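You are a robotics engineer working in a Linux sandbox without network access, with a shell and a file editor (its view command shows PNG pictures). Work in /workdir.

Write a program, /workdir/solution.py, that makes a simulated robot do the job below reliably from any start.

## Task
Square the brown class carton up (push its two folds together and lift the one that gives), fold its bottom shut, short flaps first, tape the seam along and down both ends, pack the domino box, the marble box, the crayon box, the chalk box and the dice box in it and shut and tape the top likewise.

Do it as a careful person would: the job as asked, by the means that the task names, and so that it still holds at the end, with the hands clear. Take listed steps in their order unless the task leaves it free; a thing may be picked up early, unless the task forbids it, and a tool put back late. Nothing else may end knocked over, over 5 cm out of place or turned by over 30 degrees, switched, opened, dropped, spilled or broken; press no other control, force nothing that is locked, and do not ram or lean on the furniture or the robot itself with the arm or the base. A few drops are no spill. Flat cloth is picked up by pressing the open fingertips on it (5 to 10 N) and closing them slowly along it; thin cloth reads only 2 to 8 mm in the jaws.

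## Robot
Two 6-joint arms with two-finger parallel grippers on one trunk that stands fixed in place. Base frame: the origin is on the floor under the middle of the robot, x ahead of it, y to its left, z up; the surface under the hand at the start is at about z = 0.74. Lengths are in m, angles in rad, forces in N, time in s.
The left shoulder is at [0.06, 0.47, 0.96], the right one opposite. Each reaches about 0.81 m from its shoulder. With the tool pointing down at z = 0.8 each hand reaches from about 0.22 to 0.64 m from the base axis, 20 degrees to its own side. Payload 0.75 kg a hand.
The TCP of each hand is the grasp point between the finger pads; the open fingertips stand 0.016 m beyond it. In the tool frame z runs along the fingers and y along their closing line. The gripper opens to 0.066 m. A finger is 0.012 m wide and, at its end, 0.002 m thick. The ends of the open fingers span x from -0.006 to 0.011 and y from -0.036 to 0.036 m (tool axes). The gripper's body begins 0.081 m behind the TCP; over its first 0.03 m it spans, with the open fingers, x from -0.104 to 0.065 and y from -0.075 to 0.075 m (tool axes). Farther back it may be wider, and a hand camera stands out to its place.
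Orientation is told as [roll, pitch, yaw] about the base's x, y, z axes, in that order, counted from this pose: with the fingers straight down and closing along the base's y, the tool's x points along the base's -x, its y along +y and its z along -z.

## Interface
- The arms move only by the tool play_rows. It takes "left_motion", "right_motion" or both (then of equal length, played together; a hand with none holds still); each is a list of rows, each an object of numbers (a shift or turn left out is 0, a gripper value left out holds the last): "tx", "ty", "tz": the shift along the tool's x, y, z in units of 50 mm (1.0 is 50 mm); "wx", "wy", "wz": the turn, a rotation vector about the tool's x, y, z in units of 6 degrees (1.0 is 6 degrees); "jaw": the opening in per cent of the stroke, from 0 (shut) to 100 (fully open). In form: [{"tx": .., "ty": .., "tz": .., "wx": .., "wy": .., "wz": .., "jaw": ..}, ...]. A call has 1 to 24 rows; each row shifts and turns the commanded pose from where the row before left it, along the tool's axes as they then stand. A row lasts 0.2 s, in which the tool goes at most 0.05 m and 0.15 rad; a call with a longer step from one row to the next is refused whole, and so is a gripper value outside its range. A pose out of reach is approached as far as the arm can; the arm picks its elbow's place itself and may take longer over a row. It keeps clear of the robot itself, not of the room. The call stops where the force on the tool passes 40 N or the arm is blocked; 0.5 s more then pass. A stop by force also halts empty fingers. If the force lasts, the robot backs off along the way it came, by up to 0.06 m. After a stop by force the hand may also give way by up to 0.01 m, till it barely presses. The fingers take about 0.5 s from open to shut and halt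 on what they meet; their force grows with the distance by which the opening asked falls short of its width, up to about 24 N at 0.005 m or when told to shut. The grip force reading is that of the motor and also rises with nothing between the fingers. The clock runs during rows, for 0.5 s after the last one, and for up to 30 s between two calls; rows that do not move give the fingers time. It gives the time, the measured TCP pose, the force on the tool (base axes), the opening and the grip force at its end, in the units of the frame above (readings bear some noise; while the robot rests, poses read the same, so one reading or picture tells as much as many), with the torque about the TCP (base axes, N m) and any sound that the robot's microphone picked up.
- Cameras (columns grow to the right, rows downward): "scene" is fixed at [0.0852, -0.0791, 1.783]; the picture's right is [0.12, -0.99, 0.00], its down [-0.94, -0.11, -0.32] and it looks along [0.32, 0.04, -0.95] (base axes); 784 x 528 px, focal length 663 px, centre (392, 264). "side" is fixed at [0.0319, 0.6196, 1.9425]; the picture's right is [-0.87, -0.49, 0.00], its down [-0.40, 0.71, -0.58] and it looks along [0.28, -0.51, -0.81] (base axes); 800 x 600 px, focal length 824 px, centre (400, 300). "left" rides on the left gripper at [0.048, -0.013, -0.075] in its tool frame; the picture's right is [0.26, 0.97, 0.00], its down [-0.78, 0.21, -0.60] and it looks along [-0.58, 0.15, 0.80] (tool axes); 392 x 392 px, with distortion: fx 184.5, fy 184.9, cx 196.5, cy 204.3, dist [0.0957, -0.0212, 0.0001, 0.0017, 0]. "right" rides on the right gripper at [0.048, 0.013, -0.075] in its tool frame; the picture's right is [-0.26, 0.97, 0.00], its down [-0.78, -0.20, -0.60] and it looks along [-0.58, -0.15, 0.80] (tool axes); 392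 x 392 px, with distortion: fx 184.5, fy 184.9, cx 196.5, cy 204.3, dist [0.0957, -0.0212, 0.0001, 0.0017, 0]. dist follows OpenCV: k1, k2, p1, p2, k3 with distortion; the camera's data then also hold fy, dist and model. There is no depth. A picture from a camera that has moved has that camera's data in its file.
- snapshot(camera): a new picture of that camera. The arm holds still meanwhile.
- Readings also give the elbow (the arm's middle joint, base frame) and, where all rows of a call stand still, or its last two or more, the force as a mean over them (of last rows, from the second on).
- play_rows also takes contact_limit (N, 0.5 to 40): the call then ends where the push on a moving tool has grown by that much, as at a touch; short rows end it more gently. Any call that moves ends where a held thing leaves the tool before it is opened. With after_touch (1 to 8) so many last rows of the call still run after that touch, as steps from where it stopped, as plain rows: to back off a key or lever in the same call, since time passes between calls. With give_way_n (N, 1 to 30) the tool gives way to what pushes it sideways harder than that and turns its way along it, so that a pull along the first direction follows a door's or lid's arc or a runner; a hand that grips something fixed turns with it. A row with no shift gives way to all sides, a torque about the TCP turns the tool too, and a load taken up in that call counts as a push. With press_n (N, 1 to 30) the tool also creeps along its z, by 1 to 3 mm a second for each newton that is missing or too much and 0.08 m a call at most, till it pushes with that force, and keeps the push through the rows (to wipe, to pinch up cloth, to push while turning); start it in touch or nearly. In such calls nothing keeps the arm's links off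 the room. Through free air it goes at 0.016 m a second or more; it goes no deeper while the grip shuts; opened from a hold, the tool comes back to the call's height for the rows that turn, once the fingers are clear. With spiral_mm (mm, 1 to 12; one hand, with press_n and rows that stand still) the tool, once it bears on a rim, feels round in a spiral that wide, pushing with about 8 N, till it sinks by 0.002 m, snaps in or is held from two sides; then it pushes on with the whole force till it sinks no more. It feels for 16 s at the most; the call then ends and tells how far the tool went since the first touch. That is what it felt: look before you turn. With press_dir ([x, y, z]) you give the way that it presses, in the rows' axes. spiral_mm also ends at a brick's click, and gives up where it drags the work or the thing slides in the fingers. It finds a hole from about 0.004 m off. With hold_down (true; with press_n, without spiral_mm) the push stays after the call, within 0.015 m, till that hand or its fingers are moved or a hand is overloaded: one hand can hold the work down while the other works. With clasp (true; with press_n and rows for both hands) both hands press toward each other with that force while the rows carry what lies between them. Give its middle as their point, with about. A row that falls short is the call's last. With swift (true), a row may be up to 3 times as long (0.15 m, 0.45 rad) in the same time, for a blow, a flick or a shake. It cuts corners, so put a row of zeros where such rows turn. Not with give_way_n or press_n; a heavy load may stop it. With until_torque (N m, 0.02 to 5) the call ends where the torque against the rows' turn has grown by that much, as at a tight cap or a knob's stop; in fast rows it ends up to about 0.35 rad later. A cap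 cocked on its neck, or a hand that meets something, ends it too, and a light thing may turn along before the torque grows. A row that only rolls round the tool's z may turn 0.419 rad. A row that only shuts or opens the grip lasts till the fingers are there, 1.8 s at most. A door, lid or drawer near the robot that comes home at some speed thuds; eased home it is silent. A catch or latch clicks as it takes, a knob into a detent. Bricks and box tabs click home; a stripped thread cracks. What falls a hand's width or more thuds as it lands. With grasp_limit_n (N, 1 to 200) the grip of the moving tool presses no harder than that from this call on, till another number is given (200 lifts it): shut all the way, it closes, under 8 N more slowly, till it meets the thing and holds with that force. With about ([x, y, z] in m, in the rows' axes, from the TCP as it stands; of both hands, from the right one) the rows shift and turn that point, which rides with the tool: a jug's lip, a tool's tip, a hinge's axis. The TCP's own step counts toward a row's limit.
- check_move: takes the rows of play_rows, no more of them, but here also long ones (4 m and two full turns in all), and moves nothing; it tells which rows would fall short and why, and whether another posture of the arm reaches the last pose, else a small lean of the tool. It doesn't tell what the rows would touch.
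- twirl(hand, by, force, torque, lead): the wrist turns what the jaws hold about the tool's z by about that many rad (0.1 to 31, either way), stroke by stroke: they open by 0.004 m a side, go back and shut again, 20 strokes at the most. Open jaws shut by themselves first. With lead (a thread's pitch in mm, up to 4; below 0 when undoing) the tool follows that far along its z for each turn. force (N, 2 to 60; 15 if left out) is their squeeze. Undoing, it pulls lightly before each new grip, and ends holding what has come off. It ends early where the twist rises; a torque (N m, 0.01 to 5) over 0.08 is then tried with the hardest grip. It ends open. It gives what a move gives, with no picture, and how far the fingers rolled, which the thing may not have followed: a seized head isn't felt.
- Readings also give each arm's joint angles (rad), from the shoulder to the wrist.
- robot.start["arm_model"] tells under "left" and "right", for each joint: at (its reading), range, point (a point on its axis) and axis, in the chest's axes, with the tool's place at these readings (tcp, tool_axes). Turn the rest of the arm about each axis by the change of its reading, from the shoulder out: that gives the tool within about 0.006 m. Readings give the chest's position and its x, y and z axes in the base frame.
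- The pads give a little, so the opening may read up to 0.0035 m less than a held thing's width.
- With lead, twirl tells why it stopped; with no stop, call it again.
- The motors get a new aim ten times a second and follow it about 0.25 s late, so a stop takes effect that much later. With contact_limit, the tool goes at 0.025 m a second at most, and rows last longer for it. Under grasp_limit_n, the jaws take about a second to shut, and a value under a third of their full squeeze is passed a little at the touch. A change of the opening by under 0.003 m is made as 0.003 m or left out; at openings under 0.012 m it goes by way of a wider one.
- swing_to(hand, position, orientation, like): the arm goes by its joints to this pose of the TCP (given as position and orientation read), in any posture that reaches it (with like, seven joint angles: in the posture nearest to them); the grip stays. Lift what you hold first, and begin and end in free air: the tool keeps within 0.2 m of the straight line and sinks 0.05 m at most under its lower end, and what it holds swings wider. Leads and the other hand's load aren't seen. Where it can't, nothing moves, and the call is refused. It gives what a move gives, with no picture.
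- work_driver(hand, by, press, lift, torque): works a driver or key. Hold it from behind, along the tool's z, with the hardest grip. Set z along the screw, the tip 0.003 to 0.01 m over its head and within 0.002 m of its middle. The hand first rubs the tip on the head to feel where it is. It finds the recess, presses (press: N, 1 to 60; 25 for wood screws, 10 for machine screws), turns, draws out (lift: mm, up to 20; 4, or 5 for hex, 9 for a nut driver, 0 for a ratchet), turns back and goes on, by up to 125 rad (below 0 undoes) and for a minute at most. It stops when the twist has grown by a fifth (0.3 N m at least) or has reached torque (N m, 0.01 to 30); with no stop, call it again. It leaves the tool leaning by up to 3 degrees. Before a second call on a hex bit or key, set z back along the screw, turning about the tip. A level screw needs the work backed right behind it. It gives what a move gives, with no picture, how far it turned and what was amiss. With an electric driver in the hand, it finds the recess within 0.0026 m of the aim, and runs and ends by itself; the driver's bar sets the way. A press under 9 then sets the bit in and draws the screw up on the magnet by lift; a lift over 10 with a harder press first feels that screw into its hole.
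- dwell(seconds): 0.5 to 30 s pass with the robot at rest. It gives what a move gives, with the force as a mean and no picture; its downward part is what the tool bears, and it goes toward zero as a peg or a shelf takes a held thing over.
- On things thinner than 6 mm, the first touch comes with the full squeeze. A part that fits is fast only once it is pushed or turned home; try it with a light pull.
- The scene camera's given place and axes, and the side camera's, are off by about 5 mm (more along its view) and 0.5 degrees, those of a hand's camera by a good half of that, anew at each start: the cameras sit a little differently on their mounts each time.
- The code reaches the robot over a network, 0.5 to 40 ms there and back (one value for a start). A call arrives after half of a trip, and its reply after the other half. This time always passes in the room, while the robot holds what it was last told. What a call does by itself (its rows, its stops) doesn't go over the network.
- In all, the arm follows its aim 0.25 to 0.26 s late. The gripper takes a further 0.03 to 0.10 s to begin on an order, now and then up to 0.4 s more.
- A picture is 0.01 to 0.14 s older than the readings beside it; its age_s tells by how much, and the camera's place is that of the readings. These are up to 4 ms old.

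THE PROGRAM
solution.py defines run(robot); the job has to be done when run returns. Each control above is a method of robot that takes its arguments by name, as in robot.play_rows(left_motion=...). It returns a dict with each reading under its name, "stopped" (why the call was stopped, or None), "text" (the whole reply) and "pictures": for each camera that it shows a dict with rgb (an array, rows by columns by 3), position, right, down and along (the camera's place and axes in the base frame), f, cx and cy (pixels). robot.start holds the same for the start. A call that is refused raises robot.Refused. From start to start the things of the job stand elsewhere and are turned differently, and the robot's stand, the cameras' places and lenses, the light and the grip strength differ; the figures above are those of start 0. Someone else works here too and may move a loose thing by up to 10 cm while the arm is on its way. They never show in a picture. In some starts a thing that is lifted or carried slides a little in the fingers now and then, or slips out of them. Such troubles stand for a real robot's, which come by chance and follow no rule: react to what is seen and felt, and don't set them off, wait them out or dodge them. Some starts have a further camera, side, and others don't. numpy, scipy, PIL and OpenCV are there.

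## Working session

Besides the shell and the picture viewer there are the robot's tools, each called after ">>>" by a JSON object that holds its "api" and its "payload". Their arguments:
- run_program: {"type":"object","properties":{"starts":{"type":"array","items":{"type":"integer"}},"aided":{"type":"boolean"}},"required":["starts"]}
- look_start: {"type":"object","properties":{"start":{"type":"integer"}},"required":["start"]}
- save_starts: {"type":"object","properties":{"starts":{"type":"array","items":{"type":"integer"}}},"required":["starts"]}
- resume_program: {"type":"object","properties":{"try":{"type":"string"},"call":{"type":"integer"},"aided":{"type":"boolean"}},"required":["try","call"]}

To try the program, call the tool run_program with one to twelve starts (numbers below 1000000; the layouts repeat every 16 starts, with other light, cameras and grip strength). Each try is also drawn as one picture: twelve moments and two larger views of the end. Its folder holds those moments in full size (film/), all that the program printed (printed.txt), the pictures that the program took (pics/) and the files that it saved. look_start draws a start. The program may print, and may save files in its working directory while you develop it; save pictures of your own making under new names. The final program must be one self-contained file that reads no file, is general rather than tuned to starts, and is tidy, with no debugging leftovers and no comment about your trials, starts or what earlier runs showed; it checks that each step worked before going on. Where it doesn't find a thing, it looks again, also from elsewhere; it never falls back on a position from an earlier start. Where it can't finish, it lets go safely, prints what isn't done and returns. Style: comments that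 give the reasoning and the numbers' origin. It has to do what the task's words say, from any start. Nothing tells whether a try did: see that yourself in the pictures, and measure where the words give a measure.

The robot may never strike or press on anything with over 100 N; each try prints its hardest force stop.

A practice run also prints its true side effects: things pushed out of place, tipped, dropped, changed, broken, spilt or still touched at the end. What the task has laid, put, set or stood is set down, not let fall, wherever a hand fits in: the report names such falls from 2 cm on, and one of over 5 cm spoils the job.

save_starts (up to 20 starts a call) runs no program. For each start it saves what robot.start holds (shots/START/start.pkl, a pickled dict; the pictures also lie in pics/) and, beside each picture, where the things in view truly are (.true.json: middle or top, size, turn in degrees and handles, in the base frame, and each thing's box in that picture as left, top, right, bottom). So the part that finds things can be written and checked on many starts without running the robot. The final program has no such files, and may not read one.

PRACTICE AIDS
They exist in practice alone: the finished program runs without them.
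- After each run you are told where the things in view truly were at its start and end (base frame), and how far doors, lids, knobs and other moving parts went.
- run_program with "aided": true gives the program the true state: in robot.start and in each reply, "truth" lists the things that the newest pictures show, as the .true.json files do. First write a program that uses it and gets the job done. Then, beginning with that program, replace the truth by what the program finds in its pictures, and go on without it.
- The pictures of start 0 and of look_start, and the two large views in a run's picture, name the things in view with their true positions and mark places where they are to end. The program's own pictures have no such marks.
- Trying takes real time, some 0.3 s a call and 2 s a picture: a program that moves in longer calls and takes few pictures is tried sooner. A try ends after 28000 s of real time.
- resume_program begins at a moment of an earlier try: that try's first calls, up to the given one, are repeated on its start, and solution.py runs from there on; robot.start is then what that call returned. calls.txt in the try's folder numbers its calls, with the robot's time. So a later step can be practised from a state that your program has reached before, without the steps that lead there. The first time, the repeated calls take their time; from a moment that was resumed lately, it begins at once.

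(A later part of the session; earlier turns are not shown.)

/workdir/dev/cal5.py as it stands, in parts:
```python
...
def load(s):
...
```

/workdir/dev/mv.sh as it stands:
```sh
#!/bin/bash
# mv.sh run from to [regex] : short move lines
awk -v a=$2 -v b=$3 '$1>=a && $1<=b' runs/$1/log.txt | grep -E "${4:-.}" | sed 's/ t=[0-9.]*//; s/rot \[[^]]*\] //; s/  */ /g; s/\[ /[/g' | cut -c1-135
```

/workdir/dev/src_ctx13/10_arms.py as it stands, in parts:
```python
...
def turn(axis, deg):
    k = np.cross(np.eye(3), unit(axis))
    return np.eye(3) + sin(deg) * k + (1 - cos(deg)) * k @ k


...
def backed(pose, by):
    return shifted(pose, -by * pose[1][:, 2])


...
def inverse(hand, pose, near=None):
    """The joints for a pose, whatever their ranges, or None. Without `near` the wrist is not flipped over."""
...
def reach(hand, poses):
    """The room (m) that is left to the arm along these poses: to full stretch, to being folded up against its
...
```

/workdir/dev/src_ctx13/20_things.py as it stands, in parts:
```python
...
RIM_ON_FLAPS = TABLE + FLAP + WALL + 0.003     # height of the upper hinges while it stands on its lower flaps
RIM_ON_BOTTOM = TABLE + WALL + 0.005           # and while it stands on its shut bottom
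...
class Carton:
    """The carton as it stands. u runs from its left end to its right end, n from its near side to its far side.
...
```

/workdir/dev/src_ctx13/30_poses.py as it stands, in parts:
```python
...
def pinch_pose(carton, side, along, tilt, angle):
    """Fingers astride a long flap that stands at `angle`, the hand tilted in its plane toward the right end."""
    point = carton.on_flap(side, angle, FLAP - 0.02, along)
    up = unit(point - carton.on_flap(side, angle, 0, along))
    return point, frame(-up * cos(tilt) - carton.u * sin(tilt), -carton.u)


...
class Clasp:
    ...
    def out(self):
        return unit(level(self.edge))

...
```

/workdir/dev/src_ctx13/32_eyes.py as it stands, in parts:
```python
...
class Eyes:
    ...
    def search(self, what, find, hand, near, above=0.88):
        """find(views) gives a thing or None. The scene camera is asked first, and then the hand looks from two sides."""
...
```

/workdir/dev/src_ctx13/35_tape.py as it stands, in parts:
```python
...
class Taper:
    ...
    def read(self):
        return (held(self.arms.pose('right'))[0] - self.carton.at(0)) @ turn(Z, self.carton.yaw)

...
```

```bash
cd /workdir; grep -A6 "def clear_of" dev/src_ctx12/40_job.py; cat dev/off.py | head -30; cat dev/ed.py; grep -E "SNAG|bench|room|####" runs/100_start8/log.txt | tail -22 | cut -c1-200; grep -E "SNAG|bench|room" runs/100_start6/log.txt | cut -c1-200 | tail -12
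```

```text
    def clear_of(hand, pose, by):
        """The pose backed off along the fingers by this much, or as far as the arm allows."""
        return next((backed(pose, by * part) for part in (1, 0.85, 0.7, 0.55, 0.4) if reach(hand, [backed(pose, by * part)]) > 0.004), pose)

    @staticmethod
    def raised(hand, pose, by):
        """The pose lifted by this much, or as far as the arm allows, and drawn toward the shoulder if need be."""
import numpy as np, glob, json, itertools, time
np.set_printoptions(precision=3, suppress=True, linewidth=200)
G={'__name__':'sol'}
exec(''.join(open(f).read() for f in sorted(glob.glob('/workdir/src/*.py'))),G); G['note']=lambda *a:None; globals().update({k:v for k,v in G.items() if not k.startswith('__')})
Job.note=staticmethod(lambda *a:None)
LAY=json.load(open('/workdir/dev/layouts.json'))
def job(s):
    j=object.__new__(Job); L=LAY[str(s)]; j.things=dict(BOUNDS)
    j.things.update({n:Block(np.array([*L[n][:2],0.749+z[2]]),L[n][2],*z) for n,z in BOXES.items()})
    j.things['board']=Block(np.array([*L['board'][:2],0.749]),L['board'][2],*BOARD)
    j.gun=Gun(np.array([*L['gun'][:2],0.769]),L['gun'][2]); j.things.update(j.gun.blocks()); return j
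import glob
def sub(a,b,n=1):
    "replace in whichever src file holds the text"
    hit=[f for f in glob.glob('/workdir/src/*.py')+['/workdir/dev/tail.py'] if a in open(f).read()]
    assert len(hit)==1,(len(hit),a[:80]); s=open(hit[0]).read(); assert n==0 or s.count(a)==n,(s.count(a),a[:80]); open(hit[0],'w').write(s.replace(a,b))
def swap(start,end,new):
    "replace from the text start up to (not including) the text end"
    hit=[f for f in glob.glob('/workdir/src/*.py')+['/workdir/dev/tail.py'] if start in open(f).read()]
    assert len(hit)==1,(len(hit),start); s=open(hit[0]).read(); assert s.count(start)==1,start; i=s.index(start); j=s.index(end,i+1) if end else len(s); open(hit[0],'w').write(s[:i]+new+s[j:])
830 room 0.028 0.008
878 #### step 11 pack the chalk box t=1465
878 bench C(0.370,-0.165 y-47.0 c90 L0 R0 N0 F0) 0.030
878 room 0.028 0.008
923 #### step 12 pack the dice box t=1546
923 bench C(0.370,-0.165 y-47.0 c90 L0 R0 N0 F0) 0.030
923 room 0.028 0.008
971 #### step 13 shut the top and tape one half of it t=1634
971 bench C(0.370,-0.165 y-47.0 c90 L0 R0 N0 F0) 0.030
971 room 0.028 0.004
990 bench C(0.370,-0.165 y-47.0 c90 L0 R0 N0 F0) 0.030
990 room 0.028 0.018
1005 SNAG shut the top and tape one half of it the left arm fell short of its pose track:310 < crease_far_flap:1686 < fold_far_flap:1698 < shut:1750 < tape_half:1818
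1018 bench C(0.370,-0.165 y-47.0 c90 L0 R0 N0 F0) 0.030
1018 room 0.031 0.018
1035 SNAG shut the top and tape one half of it the left arm fell short of its pose track:310 < crease_far_flap:1686 < fold_far_flap:1698 < shut:1750 < tape_half:1818
1048 bench C(0.370,-0.165 y-47.0 c90 L0 R0 N0 F0) 0.030
1048 room 0.034 0.018
1064 SNAG shut the top and tape one half of it the left arm fell short of its pose track:310 < crease_far_flap:1686 < fold_far_flap:1698 < shut:1750 < tape_half:1818
1077 bench C(0.370,-0.165 y-47.0 c90 L0 R0 N0 F0) 0.030
1077 room 0.039 0.018
1093 SNAG shut the top and tape one half of it the left arm fell short of its pose track:310 < crease_far_flap:1686 < fold_far_flap:1698 < shut:1750 < tape_half:1818
644 room 0.031 0.008
694 bench C(0.370,-0.165 y-47.0 c90 L0 R0 N0 F0) 0.030
694 room 0.032 0.008
748 bench C(0.370,-0.165 y-47.0 c90 L0 R0 N0 F0) 0.030
748 room 0.031 0.008
802 bench C(0.370,-0.165 y-47.0 c90 L0 R0 N0 F0) 0.030
802 room 0.031 0.004
823 bench C(0.370,-0.165 y-47.0 c90 L0 R0 N0 F0) 0.030
823 room 0.032 0.018
1001 bench C(0.370,-0.165 y-47.0 c90 L0 R0 N0 F0) 0.030
1058 bench C(0.370,-0.165 y-47.0 c90 L0 R0 N0 F0) 0.030
1058 room 0.027 0.012
```

```bash
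cd /workdir; cat > dev/fo.py <<'E'
exec(open('dev/off.py').read())
# the folder's way: joints along it, for several cartons and tilts
for rim in RIM_ON_FLAPS,RIM_ON_BOTTOM:
  for m in (0.37,-0.165,-47),(0.385,-0.165,-42),(0.397,-0.194,-46),(0.36,-0.18,-52),(0.38,-0.15,-40):
    c=Carton(np.array([*m[:2],0]),m[2],rim); out=[]
    for tilt in -62,-52,-70:
      for cam in 1,-1:
        def fp(a):
            p,A=pinch_pose(c,'far',-0.095,tilt,a); return p,A@turn(Z,0 if cam==1 else 180)
        path=[backed(fp(-12),0.11),backed(fp(-12),0.05)]+[fp(a) for a in range(-12,59,5)]+[fp(38),backed(fp(38),0.07)]
        q=None;Q=[]
        for p in path: 
            r=inverse('left',p,q)
            if r is not None: q=r;Q.append(q)
        Q=np.array(Q); out.append('%d%s %.3f q5 %.2f q6 %.1f..%.1f'%(tilt,'+' if cam==1 else '-',reach('left',path),abs(Q[:,4]).min(),Q[:,5].min(),Q[:,5].max()))
    print('%.2f'%rim,m,' | '.join(out[::2]))
E
python3 dev/fo.py;  dev/mv.sh 100_start8 995 1005 "~ l|!!" | cut -c1-200; grep -E "^100[0-5] +~ l" runs/100_start8/log.txt | sed 's/.*q /q /'
```

```text
0.93 (0.37, -0.165, -47) -62+ -0.031 q5 0.09 q6 1.0..2.1 | -52+ 0.001 q5 0.25 q6 0.4..0.9 | -70+ 0.008 q5 0.29 q6 1.2..2.9
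0.93 (0.385, -0.165, -42) -62+ -0.011 q5 0.19 q6 1.0..2.0 | -52+ 0.007 q5 0.28 q6 0.7..1.0 | -70+ 0.019 q5 0.35 q6 1.1..2.6
0.93 (0.397, -0.194, -46) -62+ -0.029 q5 0.11 q6 0.9..1.6 | -52+ 0.015 q5 0.32 q6 0.4..0.8 | -70+ -0.003 q5 0.24 q6 1.1..2.8
0.93 (0.36, -0.18, -52) -62+ -0.048 q5 0.01 q6 -0.0..1.5 | -52+ 0.007 q5 0.29 q6 0.0..0.9 | -70+ -0.392 q5 0.23 q6 -5.0..-3.1
0.93 (0.38, -0.15, -40) -62+ -0.001 q5 0.24 q6 1.0..2.1 | -52+ 0.006 q5 0.28 q6 0.8..1.1 | -70+ 0.030 q5 0.40 q6 1.2..2.6
0.85 (0.37, -0.165, -47) -62+ -0.007 q5 0.27 q6 1.2..3.1 | -52+ -0.043 q5 0.03 q6 0.6..1.3 | -70+ -0.018 q5 0.49 q6 1.4..3.1
0.85 (0.385, -0.165, -42) -62+ 0.011 q5 0.30 q6 1.1..2.8 | -52+ -0.026 q5 0.12 q6 0.9..1.6 | -70+ 0.014 q5 0.52 q6 1.3..3.0
0.85 (0.397, -0.194, -46) -62+ -0.011 q5 0.20 q6 1.1..2.9 | -52+ -0.028 q5 0.11 q6 0.6..1.1 | -70+ -0.005 q5 0.41 q6 1.3..3.1
0.85 (0.36, -0.18, -52) -62+ -0.394 q5 0.21 q6 -5.0..-2.9 | -52+ -0.034 q5 0.08 q6 -0.6..1.2 | -70+ -0.350 q5 0.44 q6 -4.8..-3.0
0.85 (0.38, -0.15, -40) -62+ 0.021 q5 0.36 q6 1.2..2.8 | -52+ -0.020 q5 0.15 q6 1.0..1.9 | -70+ 0.021 q5 0.57 q6 1.4..2.9
1000 ~ l at [0.333 0.059 0.96 ] miss [-4 -1 -3] bias [0 0 0] F [0 0 0] w 0.0660 q [1. 0.1 2.2 -2.9 0.3 -3. ]
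1001 ~ l at [0.356 0.019 0.923] miss [5 -4 7] bias [-3 -1 -2] F [-2 2 0] w 0.0660 q [1. 0.3 2. -3. 0.3 -3. ]
1002 ~ l at [0.359 0.014 0.928] miss [2 1 1] bias [1 -4 3] F [-2 2 0] w 0.0660 q [1. 0.3 2. -3. 0.3 -3. ]
1003 ~ l at [0.386 -0.024 0.906] miss [0 3 1] bias [1 -4 3] F [-2 2 0] w 0.0660 q [1. 0.5 1.8 -3. 0.3 -3. ]
1004 ~ l at [0.385 -0.025 0.906] miss [2 4 1] bias [1 -4 3] F [-3 2 2] w 0.0025 q [1. 0.5 1.8 -3. 0.3 -3. ]
1005 !! left hand out of reach, approached as far as the arm can: row 2 (row 2: joint 6 at its end (1 is at the shoulder); short by 0.0
1005 ~ l at [0.384 -0.027 0.907] miss [-16 -13 1] bias [0 0 0] F [-3 2 2] w 0.0025 q [1. 0.5 1.8 -2.9 0.3 -3. ]
q [ 1.   0.1  2.2 -2.9  0.3 -3. ]
q [ 1.   0.3  2.  -3.   0.3 -3. ]
q [ 1.   0.3  2.  -3.   0.3 -3. ]
q [ 1.   0.5  1.8 -3.   0.3 -3. ]
q [ 1.   0.5  1.8 -3.   0.3 -3. ]
q [ 1.   0.5  1.8 -2.9  0.3 -3. ]
```

```bash
cd /workdir; python3 - <<'E'
import re,glob,collections,numpy as np
C=collections.defaultdict(list)
for d in sorted(glob.glob('runs/100_*')):
    step=None
    for l in open(d+'/log.txt'):
        if '#### step' in l: step=int(l.split()[3])
        m=re.search(r'^(\d+) +~ (\w) .* q \[([^\]]*)',l)
        if m:
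            q=np.array(m.group(3).split(),float)
            if abs(q[3])>2.3 or q[4]<0 or abs(q[5])>2.8: C[step,m.group(2)].append((d[14:],m.group(1),q[3:]))
for k,v in sorted(C.items()):
    print(k,len(v),' '.join('s%s:%s%s'%(a,b,str(c).replace(' ',',').replace(',,',',')) for a,b,c in v[::max(1,len(v)//6)]))
E
```

```text
(0, 'l') 1 s2:13[-0.3,0.5,2.9]
(0, 'r') 6 s1:33[,0.2,0.6,-2.9] s10:21[-0.7,1.6,-3.,] s5:19[-0.2,1.6,2.9] s6:31[-0.4,1.,-2.9] s6:41[0.8,0.5,2.9] s7:33[0.8,0.5,2.9]
(2, 'r') 5 s3:234[,1.,,0.8,-2.9] s3:235[,1.,,0.8,-2.9] s3:236[,1.,,0.8,-2.9] s5:150[-0.,,0.5,2.9] s5:164[-0.,,0.5,2.9]
(4, 'r') 47 s2:234[-2.6,0.5,-0.2] s2:286[-2.8,0.6,-0.1] s6:319[-2.9,0.4,-0.1] s7:304[-2.7,0.5,-0.2] s7:358[-2.8,0.7,-0.,] s8:333[2.9,0.6,0.1] s8:387[2.9,0.5,0.1]
(6, 'r') 49 s2:348[-2.4,0.5,-0.4] s2:403[-2.8,0.6,-0.1] s6:459[-3.,,0.4,-0.1] s7:422[-2.8,0.6,-0.1] s7:504[-2.8,0.6,-0.1] s8:507[2.9,0.4,0.1] s8:564[2.9,0.5,0.1]
(7, 'l') 15 s1:480[,2.7,0.5,-0.4] s1:482[,2.4,1.2,-1.,] s2:450[,2.7,1.,-0.7] s6:507[,2.7,0.5,-0.4] s6:509[,2.4,1.2,-1.,] s7:600[,2.7,1.,-0.7] s8:606[,2.7,0.6,-0.4] s8:608[,2.4,1.2,-1.,]
(8, 'r') 61 s1:542[-0.1,1.5,-3.,] s1:578[-0.1,1.,-3.,] s2:507[-0.1,1.,-3.,] s6:567[-0.1,1.,-3.,] s7:656[-0.1,1.,-3.,] s8:670[-0.1,1.,-3.,] s8:681[-0.,,1.5,-3.,]
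(9, 'l') 3 s8:696[-0.1,0.8,-2.9] s8:713[-0.1,0.9,-2.9] s8:714[-0.1,1.2,-2.9]
(9, 'r') 65 s1:624[-0.1,1.5,-3.,] s1:635[-0.,1.,-3.] s2:559[-0.1,1.1,-3.,] s2:594[-0.,,1.4,-3.,] s6:624[-0.1,1.,-2.9] s7:705[-0.,1.,-3.] s8:746[-0.,,0.9,-3.,]
(10, 'l') 1 s6:655[-0.1,1.,-2.9]
(10, 'r') 11 s1:688[-0.1,1.4,-2.9] s1:689[-0.1,1.4,-2.9] s2:635[-0.,,1.5,-3.,] s2:636[-0.1,0.9,-3.,] s2:637[-0.1,0.9,-3.,] s2:639[-0.1,0.9,-3.,] s2:640[-0.1,0.9,-3.,] s2:641[-0.1,0.9,-3.,] s2:642[-0.1,0.9,-3.,] s2:643[-0.,,1.2,-3.,] s2:644[-0.,,1.4,-3.,]
(12, 'l') 9 s6:750[-0.1,0.9,-2.9] s6:755[-0.1,0.6,-2.9] s6:756[-0.1,0.6,-2.9] s6:757[-0.1,0.6,-2.9] s6:758[-0.1,0.6,-2.9] s6:759[-0.1,0.6,-2.9] s6:760[-0.1,0.6,-2.9] s6:761[-0.1,0.6,-2.9] s6:762[-0.1,1.,-2.9]
(12, 'r') 55 s1:775[-0.1,1.5,-3.,] s1:785[-0.,1.,-3.] s2:740[-0.1,1.,-3.,] s6:781[-0.1,1.,-2.9] s7:843[-0.1,1.,-2.9] s7:852[-0.1,1.4,-3.,] s8:955[-0.1,1.5,-3.,]
(13, 'l') 66 s1:830[-2.5,0.3,2.8] s2:791[-2.7,0.3,3.1] s8:1000[-2.9,0.3,-3.,] s8:1029[-2.9,0.3,-3.,] s8:1058[-2.9,0.3,-3.,] s8:1087[-2.9,0.2,-3.1]
(13, 'r') 33 s2:845[-2.4,0.5,-0.3] s2:899[-2.7,0.5,-0.2] s2:904[-2.8,0.7,-0.,] s6:897[-2.9,0.5,-0.1] s6:987[-3.,,0.6,-0.1] s7:958[-2.8,0.7,-0.1] s7:1017[-2.8,0.7,-0.1]
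(15, 'r') 48 s2:991[-2.6,0.5,-0.2] s2:1046[-2.8,0.6,-0.1] s2:1096[-2.8,0.6,-0.1] s2:1177[-2.7,0.6,-0.1] s6:1077[-3.,,0.5,-0.1] s7:1102[-2.7,0.5,-0.2]
```

```bash
cd /workdir; grep -n -E "SNAG" runs/100_start8/log.txt | head -3 | cut -c1-220; N=$(grep -E "SNAG.*blocked" runs/100_start8/log.txt | head -1 | cut -d' ' -f1); awk -v a=$((N-14)) -v b=$N '$1>=a && $1<=b' runs/100_start8/log.txt | grep -v "!! heard" | sed 's/ t=[0-9.]*//; s/  */ /g; s/\[ /[/g' | cut -c1-150; echo; N=$(grep -E "SNAG.*roller does not" runs/100_start2/log.txt | head -1 | cut -d' ' -f1); awk -v a=$((N-10)) -v b=$N '$1>=a && $1<=b' runs/100_start2/log.txt | grep -v "!! heard" | sed 's/ t=[0-9.]*//; s/  */ /g; s/\[ /[/g' | cut -c1-150
```

```text
287:204 SNAG shut the bottom and tape one half of it there is no room to draw the left hand back roomiest:575 < clear_of:1319 < arrive:1333 < crease_far_flap:1680 < fold_far_flap:1698 < shut:1750 < tape_half:1818
448:327 SNAG shut the bottom and tape one half of it stopped in row 4 (right hand): the arm was blocked; the commanded pose is now the measured one move:1176 < fly:1180 < end:1289 < tape_half:1823
1121:709 SNAG pack the marble box stopped in row 7 (left hand): the held thing left the tool; the commanded pose is now the measured one take:2008 < pack:2048
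313 ~ r at [0.57 -0.302 1.177] miss [-1 3 9] rot [0 -1 0] bias [0 0 0] F [-4 1 -6] w 0.0218 q [0.1 0.3 0.9 0.5 1.4 -0.6]
314 ~ r at [0.632 -0.348 1.073] miss [0 0 8] rot [0 0 0] bias [0 0 0] F [-1 0 -3] w 0.0218 q [-0.1 0.8 0.6 0.9 1.6 -0.6]
315 ~ r at [0.637 -0.35 1.06 ] miss [0 0 11] rot [0 0 0] bias [0 0 0] F [-6 1 -6] w 0.0218 q [-0.1 0.8 0.6 0.9 1.6 -0.6]
316 ~ r at [0.636 -0.348 1.046] miss [0 -1 10] rot [0 0 -1] bias [0 0 0] F [-5 1 -5] w 0.0218 q [-0.1 0.9 0.6 1. 1.6 -0.5]
317 ~ r at [0.631 -0.346 1.022] miss [-2 3 28] rot [0 -2 0] bias [0 0 0] F [8 -2 -4] w 0.0218 q [-0.1 0.8 0.7 1. 1.6 -0.6]
318 ~ r at [0.626 -0.345 1.034] miss [-6 13 26] rot [0 -1 0] bias [0 0 0] F [8 -4 -4] w 0.0218 q [-0.1 0.8 0.8 1. 1.6 -0.6]
319 ~ r at [0.622 -0.345 1.035] miss [-8 18 26] rot [0 0 1] bias [0 0 0] F [10 -5 -3] w 0.0218 q [-0.1 0.7 0.8 1. 1.6 -0.6]
319 bite 0.021 -0.004 [0.128 0.012 -0.009] 1 [11.097 2.816 -3.4 ] 0.218
320 ~ r at [0.621 -0.345 1.033] miss [-8 18 21] rot [0 0 0] bias [0 0 0] F [10 -4 -4] w 0.0218 q [-0.1 0.7 0.8 1. 1.5 -0.6]
320 end -0.011 [0.128 0.012 -0.011] 1 [9.808 3.68 -4.2 ] 0.218
321 ~ r at [0.621 -0.345 1.024] miss [-7 18 24] rot [1 0 1] bias [0 0 0] F [11 -5 -4] w 0.0218 q [-0.1 0.7 0.9 1. 1.5 -0.6]
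321 end -0.020 [0.127 0.012 -0.02 ] 1 [11.36 3.578 -3.9 ] 0.218
322 ~ r at [0.62 -0.345 1.019] miss [-7 18 23] rot [1 0 1] bias [0 0 0] F [8 -4 -2] w 0.0218 q [-0.1 0.7 0.9 1. 1.5 -0.7]
322 end -0.024 [0.127 0.012 -0.024] 1 [9.01 2.315 -2.5 ] 0.218
323 ~ r at [0.62 -0.345 1.014] miss [-6 18 22] rot [1 0 1] bias [0 0 0] F [9 -4 -3] w 0.0218 q [-0.1 0.7 0.9 1. 1.5 -0.7]
323 end -0.030 [0.127 0.011 -0.03 ] 2 [9.31 2.579 -3. ] 0.218
324 ~ r at [0.62 -0.345 1.012] miss [-6 18 18] rot [1 0 1] bias [0 0 0] F [7 -4 -3] w 0.0218 q [-0.1 0.7 0.9 1. 1.5 -0.7]
324 end -0.032 [0.127 0.011 -0.032] 2 [7.618 1.627 -2.9 ] 0.218
325 ~ r at [0.62 -0.344 1.006] miss [-6 17 18] rot [1 1 1] bias [0 0 0] F [6 -4 -4] w 0.0218 q [-0.1 0.7 0.9 1. 1.5 -0.7]
325 end -0.039 [0.127 0.012 -0.039] 2 [7.628 0.705 -4.2 ] 0.218
326 ~ r at [0.646 -0.353 1.012] miss [-2 0 12] rot [0 0 0] bias [0 0 0] F [-5 -1 -5] w 0.0218 q [-0.1 0.9 0.6 1. 1.6 -0.5]
327 !! stopped in row 4 (right hand): the arm was blocked; the commanded pose is now the measured one
327 ~ r at [0.644 -0.354 0.996] miss [-17 4 100] rot [-2 -10 0] bias [0 0 0] F [-1 1 -4] w 0.0218 q [-0.1 0.9 0.6 0.9 1.6 -0.6]
327 SNAG shut the bottom and tape one half of it stopped in row 4 (right hand): the arm was blocked; the commanded pose is now the measured one move:1

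1027 ~ r at [0.423 -0.228 1.039] miss [3 2 0] rot [0 0 -1] bias [0 0 0] F [1 -1 -2] w 0.0218 q [0.7 -0.2 2.1 -0.7 0.6 0.4]
1027 top 0.131 [0.131 0.002 -0.001] [] True [0.6 -0.8 -1.9]
1028 ~ r at [0.42 -0.226 1.065] miss [6 0 18] rot [0 -2 0] bias [0 0 0] F [0 0 -7] w 0.0218 q [0.8 -0.2 2. -0.6 0.7 0.2]
1028 seam 0.011 -0.002
1029 ~ r at [0.511 -0.334 1.089] miss [5 2 10] rot [0 -1 -1] bias [0 0 0] F [-2 1 -5] w 0.0218 q [0.1 -0. 1.7 0.6 0.9 -0.7]
1030 ~ r at [0.579 -0.404 0.959] miss [3 -5 9] rot [0 0 -2] bias [0 0 0] F [-4 0 -4] w 0.0218 q [-0.2 0.6 1.4 1.1 1.3 -0.9]
1031 ~ r at [0.581 -0.404 0.957] miss [5 -3 9] rot [0 0 -2] bias [0 0 0] F [-4 0 -4] w 0.0218 q [-0.2 0.6 1.4 1.1 1.3 -0.9]
1032 ~ r at [0.583 -0.402 0.957] miss [4 -3 9] rot [0 0 -2] bias [0 0 0] F [-3 1 -4] w 0.0218 q [-0.2 0.6 1.4 1.1 1.3 -0.9]
1033 ~ r at [0.578 -0.39 0.945] miss [1 -3 20] rot [0 -1 -2] bias [0 0 0] F [4 -1 -5] w 0.0218 q [-0.2 0.6 1.4 1.1 1.3 -0.9]
1034 ~ r at [0.57 -0.386 0.951] miss [1 3 19] rot [0 -1 -1] bias [0 0 0] F [6 -3 -6] w 0.0218 q [-0.2 0.5 1.5 1.1 1.3 -1. ]
1035 ~ r at [0.565 -0.384 0.955] miss [-2 13 18] rot [0 0 -1] bias [0 0 0] F [7 -4 -4] w 0.0218 q [-0.2 0.5 1.5 1.1 1.3 -1. ]
1036 ~ r at [0.56 -0.38 0.957] miss [-3 15 17] rot [1 1 -1] bias [0 0 0] F [7 -4 -4] w 0.0224 q [-0.2 0.5 1.6 1.1 1.2 -1. ]
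1037 ~ r at [0.557 -0.375 0.956] miss [-3 14 18] rot [1 1 -1] bias [0 0 0] F [6 -5 -5] w 0.0231 q [-0.2 0.5 1.6 1.1 1.2 -1. ]
1037 SNAG tape the other half of the top the roller does not meet the carton press_on:1211 < press_true:1214 < end:1282 < tape_half:1823
```

```bash
cd /workdir; for s in 1 2 6 7 8; do grep -E "   (bite|end) |seam|SNAG" runs/100_start$s/log.txt | python3 -c "
import sys,re
out=''
for l in sys.stdin:
    t=l.split()
    if t[1]=='seam': out+='\ns$s %s lv%d'%(t[0],1000*float(t[3]))
    elif t[1] in('bite','end'):
        v=re.findall(r'\[([^\]]*)\] (\d+)? ?',l); p=[float(x) for x in v[0][0].split()]; F=[float(x) for x in v[1][0].split()]
        out+=(' | ' if t[1]=='bite' else ' ')+('%d,%d,'%(p[0]*1000,p[1]*1000) if t[1]=='bite' else '')+'%d:%s(%d)'%(p[2]*1000,v[0][1],F[0])
    elif 'tape' in l and 'far' not in l: out+=' SNAG'
print(out,end='')
"; done
```

```text
s1 295 lv-2 | 128,14,-8:1(8) -13:1(8) -17:1(7) -20:1(6) -24:1(6) -29:1(6) -34:2(5) -36:2(4) -41:2(3)
s1 413 lv0 | 132,15,-5:0(7) -10:0(6) -14:0(6) -19:1(5) -22:1(5) -26:1(5) -31:2(4) -37:2(4)
s1 920 lv-4 | 129,13,-9:1(9) -14:2(9) -16:2(7) -20:2(6) -21:2(4) -23:2(3) -29:2(3) -34:2(3) -40:2(4) -47:2(5)
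s1 1067 lv-5 | 129,15,-8:1(8) -10:1(6) -14:2(5) -16:2(5) -21:2(3) -26:2(4) -32:2(3) -39:2(4) -44:2(3)
s2 263 lv0 | 127,12,-5:1(9) -12:1(10) -18:1(9) -24:1(8) -28:1(6) -31:2(6) -36:2(6) -42:2(7)
s2 378 lv2 | 128,14,-4:0(7) -8:0(5) -12:1(5) -19:1(5) -24:1(6) -25:1(4) -29:2(4) -34:2(4) -40:2(6)
s2 875 lv-1 | 122,10,-5:1(9) -9:2(10) -11:2(7) -14:2(7) -18:2(6) -20:2(5) -27:3(4) -33:3(5) -38:4(4) -43:4(3)
s2 1028 lv-2 SNAG
s2 1129 lv-2 SNAG
s2 1202 lv0 | 127,14,-4:1(8) -6:1(7) -11:2(6) -13:2(6) -16:2(4) -21:2(4) -27:2(4) -32:3(5) -38:3(4)
s6 297 lv-1 | 129,13,-6:1(7) -11:1(8) -17:2(8) -23:2(9) -23:2(6) -29:2(5) -32:2(5) -37:2(3) -41:2(3)
s6 418 lv0 | 132,15,-6:0(7) -9:0(6) -15:0(6) -19:0(5) -21:0(5) -23:0(4) -29:0(3) -35:0(4) -42:0(4) | 130,10,-4:1(7) -7:1(7) -12:2(6) -16:2(7) -20:2(5) -24:2(4) -29:2(4) -35:3(4) -42:3(3)
s6 922 lv-4 | 126,13,-9:1(8) -11:1(7) -13:1(4) -16:1(4) -18:1(3) -23:1(2) -29:1(3) -37:1(4) -43:1(3) | 127,7,-9:1(9) -10:1(7) -13:1(5) -16:1(5) -17:1(4) -22:1(4) -28:1(3) -35:1(4) -40:1(4) -47:1(4) | 123,-1,-9:1(9) -12:1(8) -14:1(7) -17:1(5) -20:1(4) -23:1(4) -30:1(3) -36:2(4) -43:3(4)
s6 1110 lv-3 | 128,13,-8:1(7) -12:1(6) -14:1(5) -16:1(4) -18:1(3) -23:1(3) -30:1(3) -36:1(3) -42:1(4) | 128,10,-9:1(7) -13:1(6) -16:1(6) -18:1(5) -21:1(3) -26:1(5) -32:1(4) -38:2(4) -43:2(3)
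s7 334 lv-3 | 129,12,-9:1(8) -12:1(7) -18:1(7) -22:1(6) -26:1(5) -31:1(6) -35:2(4) -39:2(5) -44:2(4)
s7 449 lv0 | 129,14,-6:1(7) -8:1(6) -12:1(5) -16:1(5) -20:1(4) -23:1(3) -28:2(3) -34:2(3) -41:2(4) SNAG
s7 532 lv-2 | 127,13,-3:1(6) -8:1(6) -13:2(6) -17:2(6) -19:2(6) -24:2(4) -28:2(3) -35:3(4) -40:3(3) -46:3(4)
s7 991 lv-8 | 121,13,-11:2(8) -15:2(8) -18:2(7) -20:2(5) -23:2(4) -27:2(6) -33:3(5) -37:3(4) -45:4(5) -51:4(5)
s7 1138 lv-8 | 123,15,-11:1(9) -14:1(7) -17:1(6) -19:1(5) -23:1(4) -29:2(5) -34:2(4) -41:3(5) -46:3(4)
s8 312 lv0 | 128,12,-9:1(11) -11:1(9) -20:1(11) -24:1(9) -30:2(9) -32:2(7) -39:2(7) SNAG
s8 413 lv1 | 129,13,-2:1(9) -8:1(8) -10:1(5) -14:2(6) -18:2(6) -22:2(5) -29:2(5) -34:3(4) -39:3(4)
s8 539 lv1 | 132,15,-6:0(7) -11:1(7) -14:2(6) -17:2(5) -20:2(4) -24:2(4) -30:2(4) -37:3(5)
```

```bash
cd /workdir; awk '$1>=985 && $1<=1215' runs/100_start2/log.txt | grep -E "fit|truth|==|SNAG|taped|seam|room" | cut -c1-200; dev/mv.sh 100_start2 985 1010 "~ l" | tail -4;  dev/mv.sh 100_start2 1129 1138 "~ r"; dev/mv.sh 100_start2 1203 1212 "~ r"; head -12 runs/100_start2/printed.txt; grep -o "left_finger_force[^,]*" runs/100_start2/calls.txt | head -3; python3 - <<'E'
import pickle
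for s in 1,2,6,7,8:
    f=open(f'/workdir/runs/100_start{s}/raw.pkl','rb'); ff=[]
    try:
        while 1:
            d=pickle.load(f); r=d['reply']
            if 0.02<r['right_grip_width']<0.024: ff.append(r['right_finger_force'])
    except EOFError: pass
    import numpy as np; print(s,np.median(ff))
E
```

```text
1028 seam 0.011 -0.002
1037 SNAG tape the other half of the top the roller does not meet the carton press_on:1211 < press_true:1214 < end:1282 < tape_half:1823
1038 == snag t=1725 C(0.362,-0.171 y-52.7 c90 L90 Rnan N90 F90) l miss [ 0  0 -8] F [ 0 -2 12] w 0.0656 r miss [-3 14 18] F [ 6 -5 -5] w 0.0231
1060 fit C(0.363,-0.170 y-52.9 c90 L90 R90 N90 F90) 0.991 0.014
1060 taped [0.694 0.689 0.695 0.682 0.672 0.668 0.649 0.635 0.622 0.625 0.62  0.611] [0.404 0.405 0.41  0.411 0.409 0.415 0.413 0.41  0.411 0.413 0.407 0.401]
1060 room 0.011 0.012
1077 fit C(0.370,-0.165 y-47.4 c90 L90 R90 N90 F90) 0.986 0.012
1129 seam 0.011 -0.002
1139 SNAG tape the other half of the top the roller does not meet the carton press_on:1211 < press_true:1214 < end:1282 < tape_half:1823
1140 == snag t=1852 C(0.369,-0.165 y-47.0 c90 L90 Rnan N90 F90) l miss [-1 -1 -7] F [ 0 -1 11] w 0.0656 r miss [-5 15 19] F [ 7 -4 -4] w 0.0231
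1159 fit C(0.369,-0.163 y-47.8 c90 L90 R90 N90 F90) 0.986 0.011
1159 taped [0.696 0.692 0.676 0.674 0.674 0.658 0.647 0.628 0.621 0.609 0.604 0.6  ] [0.399 0.407 0.407 0.408 0.411 0.412 0.414 0.407 0.414 0.414 0.404 0.407]
1159 room 0.026 0.012
1202 seam 0.011 -0.000
985 ~ l at [0.303 -0.096 0.867] miss [-2 5 -8] bias [-2 -1 -1] F [1 -1 13] w 0.0656 q [1.2 0.6 1.5 -0.8 0.3 1. ]
986 ~ l at [0.301 -0.093 0.866] miss [1 2 -8] bias [-4 3 -1] F [1 -6 11] w 0.0656 q [1.2 0.6 1.5 -0.8 0.3 1. ]
1129 ~ r at [0.431 -0.214 1.061] miss [5 -1 21] bias [0 0 0] F [1 0 -6] w 0.0218 q [0.7 -0.1 1.9 -0.5 0.6 0.1]
1130 ~ r at [0.531 -0.314 1.089] miss [5 1 9] bias [0 0 0] F [-4 0 -5] w 0.0218 q [0.1 0.1 1.6 0.6 1. -0.8]
1131 ~ r at [0.605 -0.379 0.957] miss [3 -5 10] bias [0 0 0] F [-4 1 -4] w 0.0218 q [-0.2 0.7 1.2 1.1 1.4 -0.9]
1132 ~ r at [0.599 -0.369 0.945] miss [2 -4 21] bias [0 0 0] F [4 -1 -4] w 0.0218 q [-0.1 0.7 1.2 1.1 1.4 -0.9]
1133 ~ r at [0.599 -0.368 0.946] miss [3 -3 26] bias [0 0 0] F [1 -1 -6] w 0.0218 q [-0.1 0.7 1.2 1.1 1.4 -0.9]
1134 ~ r at [0.601 -0.367 0.95 ] miss [2 -3 26] bias [0 0 0] F [1 0 -6] w 0.0218 q [-0.1 0.7 1.2 1.1 1.4 -0.9]
1135 ~ r at [0.593 -0.361 0.954] miss [0 1 23] bias [0 0 0] F [6 -2 -6] w 0.0218 q [-0.1 0.6 1.3 1.1 1.4 -0.9]
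1136 ~ r at [0.587 -0.361 0.957] miss [-3 11 21] bias [0 0 0] F [7 -4 -5] w 0.0218 q [-0.1 0.6 1.3 1.1 1.3 -0.9]
1137 ~ r at [0.582 -0.36 0.958] miss [-4 17 20] bias [0 0 0] F [8 -5 -4] w 0.0221 q [-0.1 0.6 1.4 1.1 1.3 -0.9]
1138 ~ r at [0.58 -0.356 0.958] miss [-5 16 19] bias [0 0 0] F [8 -4 -4] w 0.0224 q [-0.1 0.6 1.4 1.1 1.3 -0.9]
1203 ~ r at [0.531 -0.313 1.092] miss [3 0 9] bias [0 0 0] F [-2 0 -6] w 0.0218 q [0.1 0.1 1.5 0.6 1. -0.8]
1204 ~ r at [0.602 -0.379 0.959] miss [3 -5 10] bias [0 0 0] F [-5 1 -4] w 0.0218 q [-0.2 0.7 1.2 1.1 1.4 -0.9]
1205 ~ r at [0.597 -0.369 0.949] miss [1 -3 20] bias [0 0 0] F [5 -1 -5] w 0.0218 q [-0.1 0.7 1.3 1.1 1.4 -0.9]
1206 ~ r at [0.596 -0.368 0.948] miss [3 -3 25] bias [0 0 0] F [3 0 -6] w 0.0218 q [-0.1 0.7 1.3 1.1 1.4 -0.9]
1207 ~ r at [0.598 -0.368 0.952] miss [3 -2 26] bias [0 0 0] F [0 -1 -6] w 0.0218 q [-0.1 0.7 1.3 1.1 1.4 -0.9]
1208 ~ r at [0.592 -0.36 0.956] miss [0 1 23] bias [0 0 0] F [6 -2 -5] w 0.0218 q [-0.1 0.6 1.3 1.1 1.3 -0.9]
1209 ~ r at [0.585 -0.36 0.958] miss [-3 11 22] bias [0 0 0] F [7 -4 -4] w 0.0218 q [-0.1 0.6 1.4 1.1 1.3 -0.9]
1210 ~ r at [0.581 -0.36 0.96 ] miss [-5 17 20] bias [0 0 0] F [8 -5 -5] w 0.0221 q [-0.1 0.6 1.4 1.1 1.3 -0.9]
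1211 ~ r at [0.581 -0.359 0.959] miss [-5 16 15] bias [0 0 0] F [6 -4 -4] w 0.0221 q [-0.1 0.6 1.4 1.1 1.3 -0.9]
1212 ~ r at [0.58 -0.358 0.954] miss [-4 16 13] bias [0 0 0] F [6 -4 -3] w 0.0221 q [-0.1 0.6 1.4 1.1 1.3 -1. ]
Trying to pack the marble box: the marble box is not where it was.
Trying to tape the other half of the top: the roller does not meet the carton.
Trying to tape the other half of the top: the roller does not meet the carton.
1 33.0
2 28.0
6 30.0
7 32.0
8 32.8
```

```bash
cd /workdir; for s in 1 2; do N=$(grep -E "SNAG.*not where" runs/100_start$s/log.txt | head -1 | cut -d' ' -f1); awk -v a=$((N-22)) -v b=$((N+22)) '$1>=a && $1<=b' runs/100_start$s/log.txt | grep -E "box (marble|crayon|domino|chalk|dice)|hand over|SNAG" | grep -E "$(grep -E "SNAG.*not where" runs/100_start$s/log.txt | head -1 | cut -d' ' -f5)" | cut -c1-150; done; for s in 1 2 6 7 8; do grep -B1 "   top " runs/100_start$s/log.txt | grep -o "w 0.02[0-9]*" | sort | uniq -c | tr '\n' ' '; echo; done; dev/mv.sh 100_start8 700 712 "~ l|!!|box"; N=$(grep -E "SNAG.*crayon" runs/100_start8/log.txt | head -1 | cut -d' ' -f1); dev/mv.sh 100_start8 $((N-5)) $N "~ r|!!|box|SNAG"
```

```text
546 box domino [ 0.25   0.071 59.   ] 0.305
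546 SNAG pack the domino box the domino box is not where it was take:1994 < pack:2052
554 box domino [ 0.247  0.07  58.   ] 0.203
554 hand over domino (1 45 -1 0) 0.024 [0.295 0.115 0.776] 60 0.022
559 box domino [ 0.241  0.07  57.5  ] 0.332
534 box marble [ 0.397  0.218 84.   ] 0.350
555 box marble [ 0.252  0.18  61.   ] 0.409
555 SNAG pack the marble box the marble box is not where it was take:1994 < pack:2052
563 box marble [ 0.254  0.181 61.5  ] 0.186
563 hand over marble (1 45 -1 0) 0.027 [0.295 0.115 0.778] 60 0.022
567 box marble [ 0.252  0.178 60.5  ] 0.354
     62 w 0.0217 
     96 w 0.0218 
     65 w 0.0218 
     78 w 0.0218       2 w 0.0222 
     50 w 0.0218 
700 box marble [0.573 0.264 168.5 ] 0.351
701 ~ l at [0.551 0.27 0.808] miss [2 -2 3] bias [-11 10 -23] F [-2 1 1] w 0.0660 q [0.4 0.6 1.7 -0.2 0.5 -2.8]
702 ~ l at [0.553 0.268 0.809] miss [0 0 2] bias [-10 8 -21] F [-3 1 1] w 0.0660 q [0.4 0.6 1.7 -0.2 0.5 -2.7]
703 ~ l at [0.552 0.267 0.809] miss [0 1 2] bias [-10 9 -19] F [0 0 0] w 0.0660 q [0.4 0.6 1.7 -0.2 0.5 -2.8]
704 ~ l at [0.552 0.267 0.809] miss [0 1 2] bias [-10 10 -17] F [0 0 0] w 0.0660 q [0.4 0.6 1.7 -0.2 0.5 -2.8]
705 ~ l at [0.553 0.267 0.809] miss [0 2 2] bias [-10 11 -15] F [0 0 -1] w 0.0660 q [0.4 0.6 1.7 -0.2 0.5 -2.8]
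706 ~ l at [0.566 0.262 0.787] miss [0 3 -4] bias [-10 11 -15] F [-2 1 0] w 0.0660 q [0.4 0.7 1.6 -0.2 0.5 -2.8]
707 ~ l at [0.567 0.265 0.784] miss [-1 0 -1] bias [-9 14 -19] F [-2 1 1] w 0.0660 q [0.4 0.7 1.6 -0.2 0.4 -2.8]
707 at box [-0.001 0. -0.001] [-2.2 0.9 1.2]
708 ~ l at [0.567 0.266 0.783] miss [-2 -1 0] bias [-9 14 -19] F [-2 0 1] w 0.0534 q [0.4 0.7 1.6 -0.2 0.4 -2.8]
709 !! stopped in row 7 (left hand): the held thing left the tool; the commanded pose is now the measured one
709 ~ l at [0.559 0.27 0.892] miss [7 -4 40] bias [0 0 0] F [1 0 -2] w 0.0000 q [0.4 0.5 1.6 -0.1 0.7 -2.8]
709 SNAG pack the marble box stopped in row 7 (left hand): the held thing left the tool; the commanded pose is now the measured one tak
711 ~ l at [0.559 0.27 0.892] miss [1 0 0] bias [0 0 0] F [-3 1 -1] w 0.0000 q [0.4 0.5 1.6 -0.1 0.7 -2.8]
712 ~ l at [0.56 0.27 0.893] miss [-1 0 -1] bias [0 0 0] F [-1 1 0] w 0.0120 q [0.4 0.5 1.6 -0.1 0.7 -2.8]
769 box crayon [0.552 0.096 -10.5 ] 0.430
774 at box [-0.008 0.009 -0.022] [-4.7 -0.3 24.8]
774 SNAG pack the crayon box a finger has come down on the crayon box take:2003 < pack:2048
```

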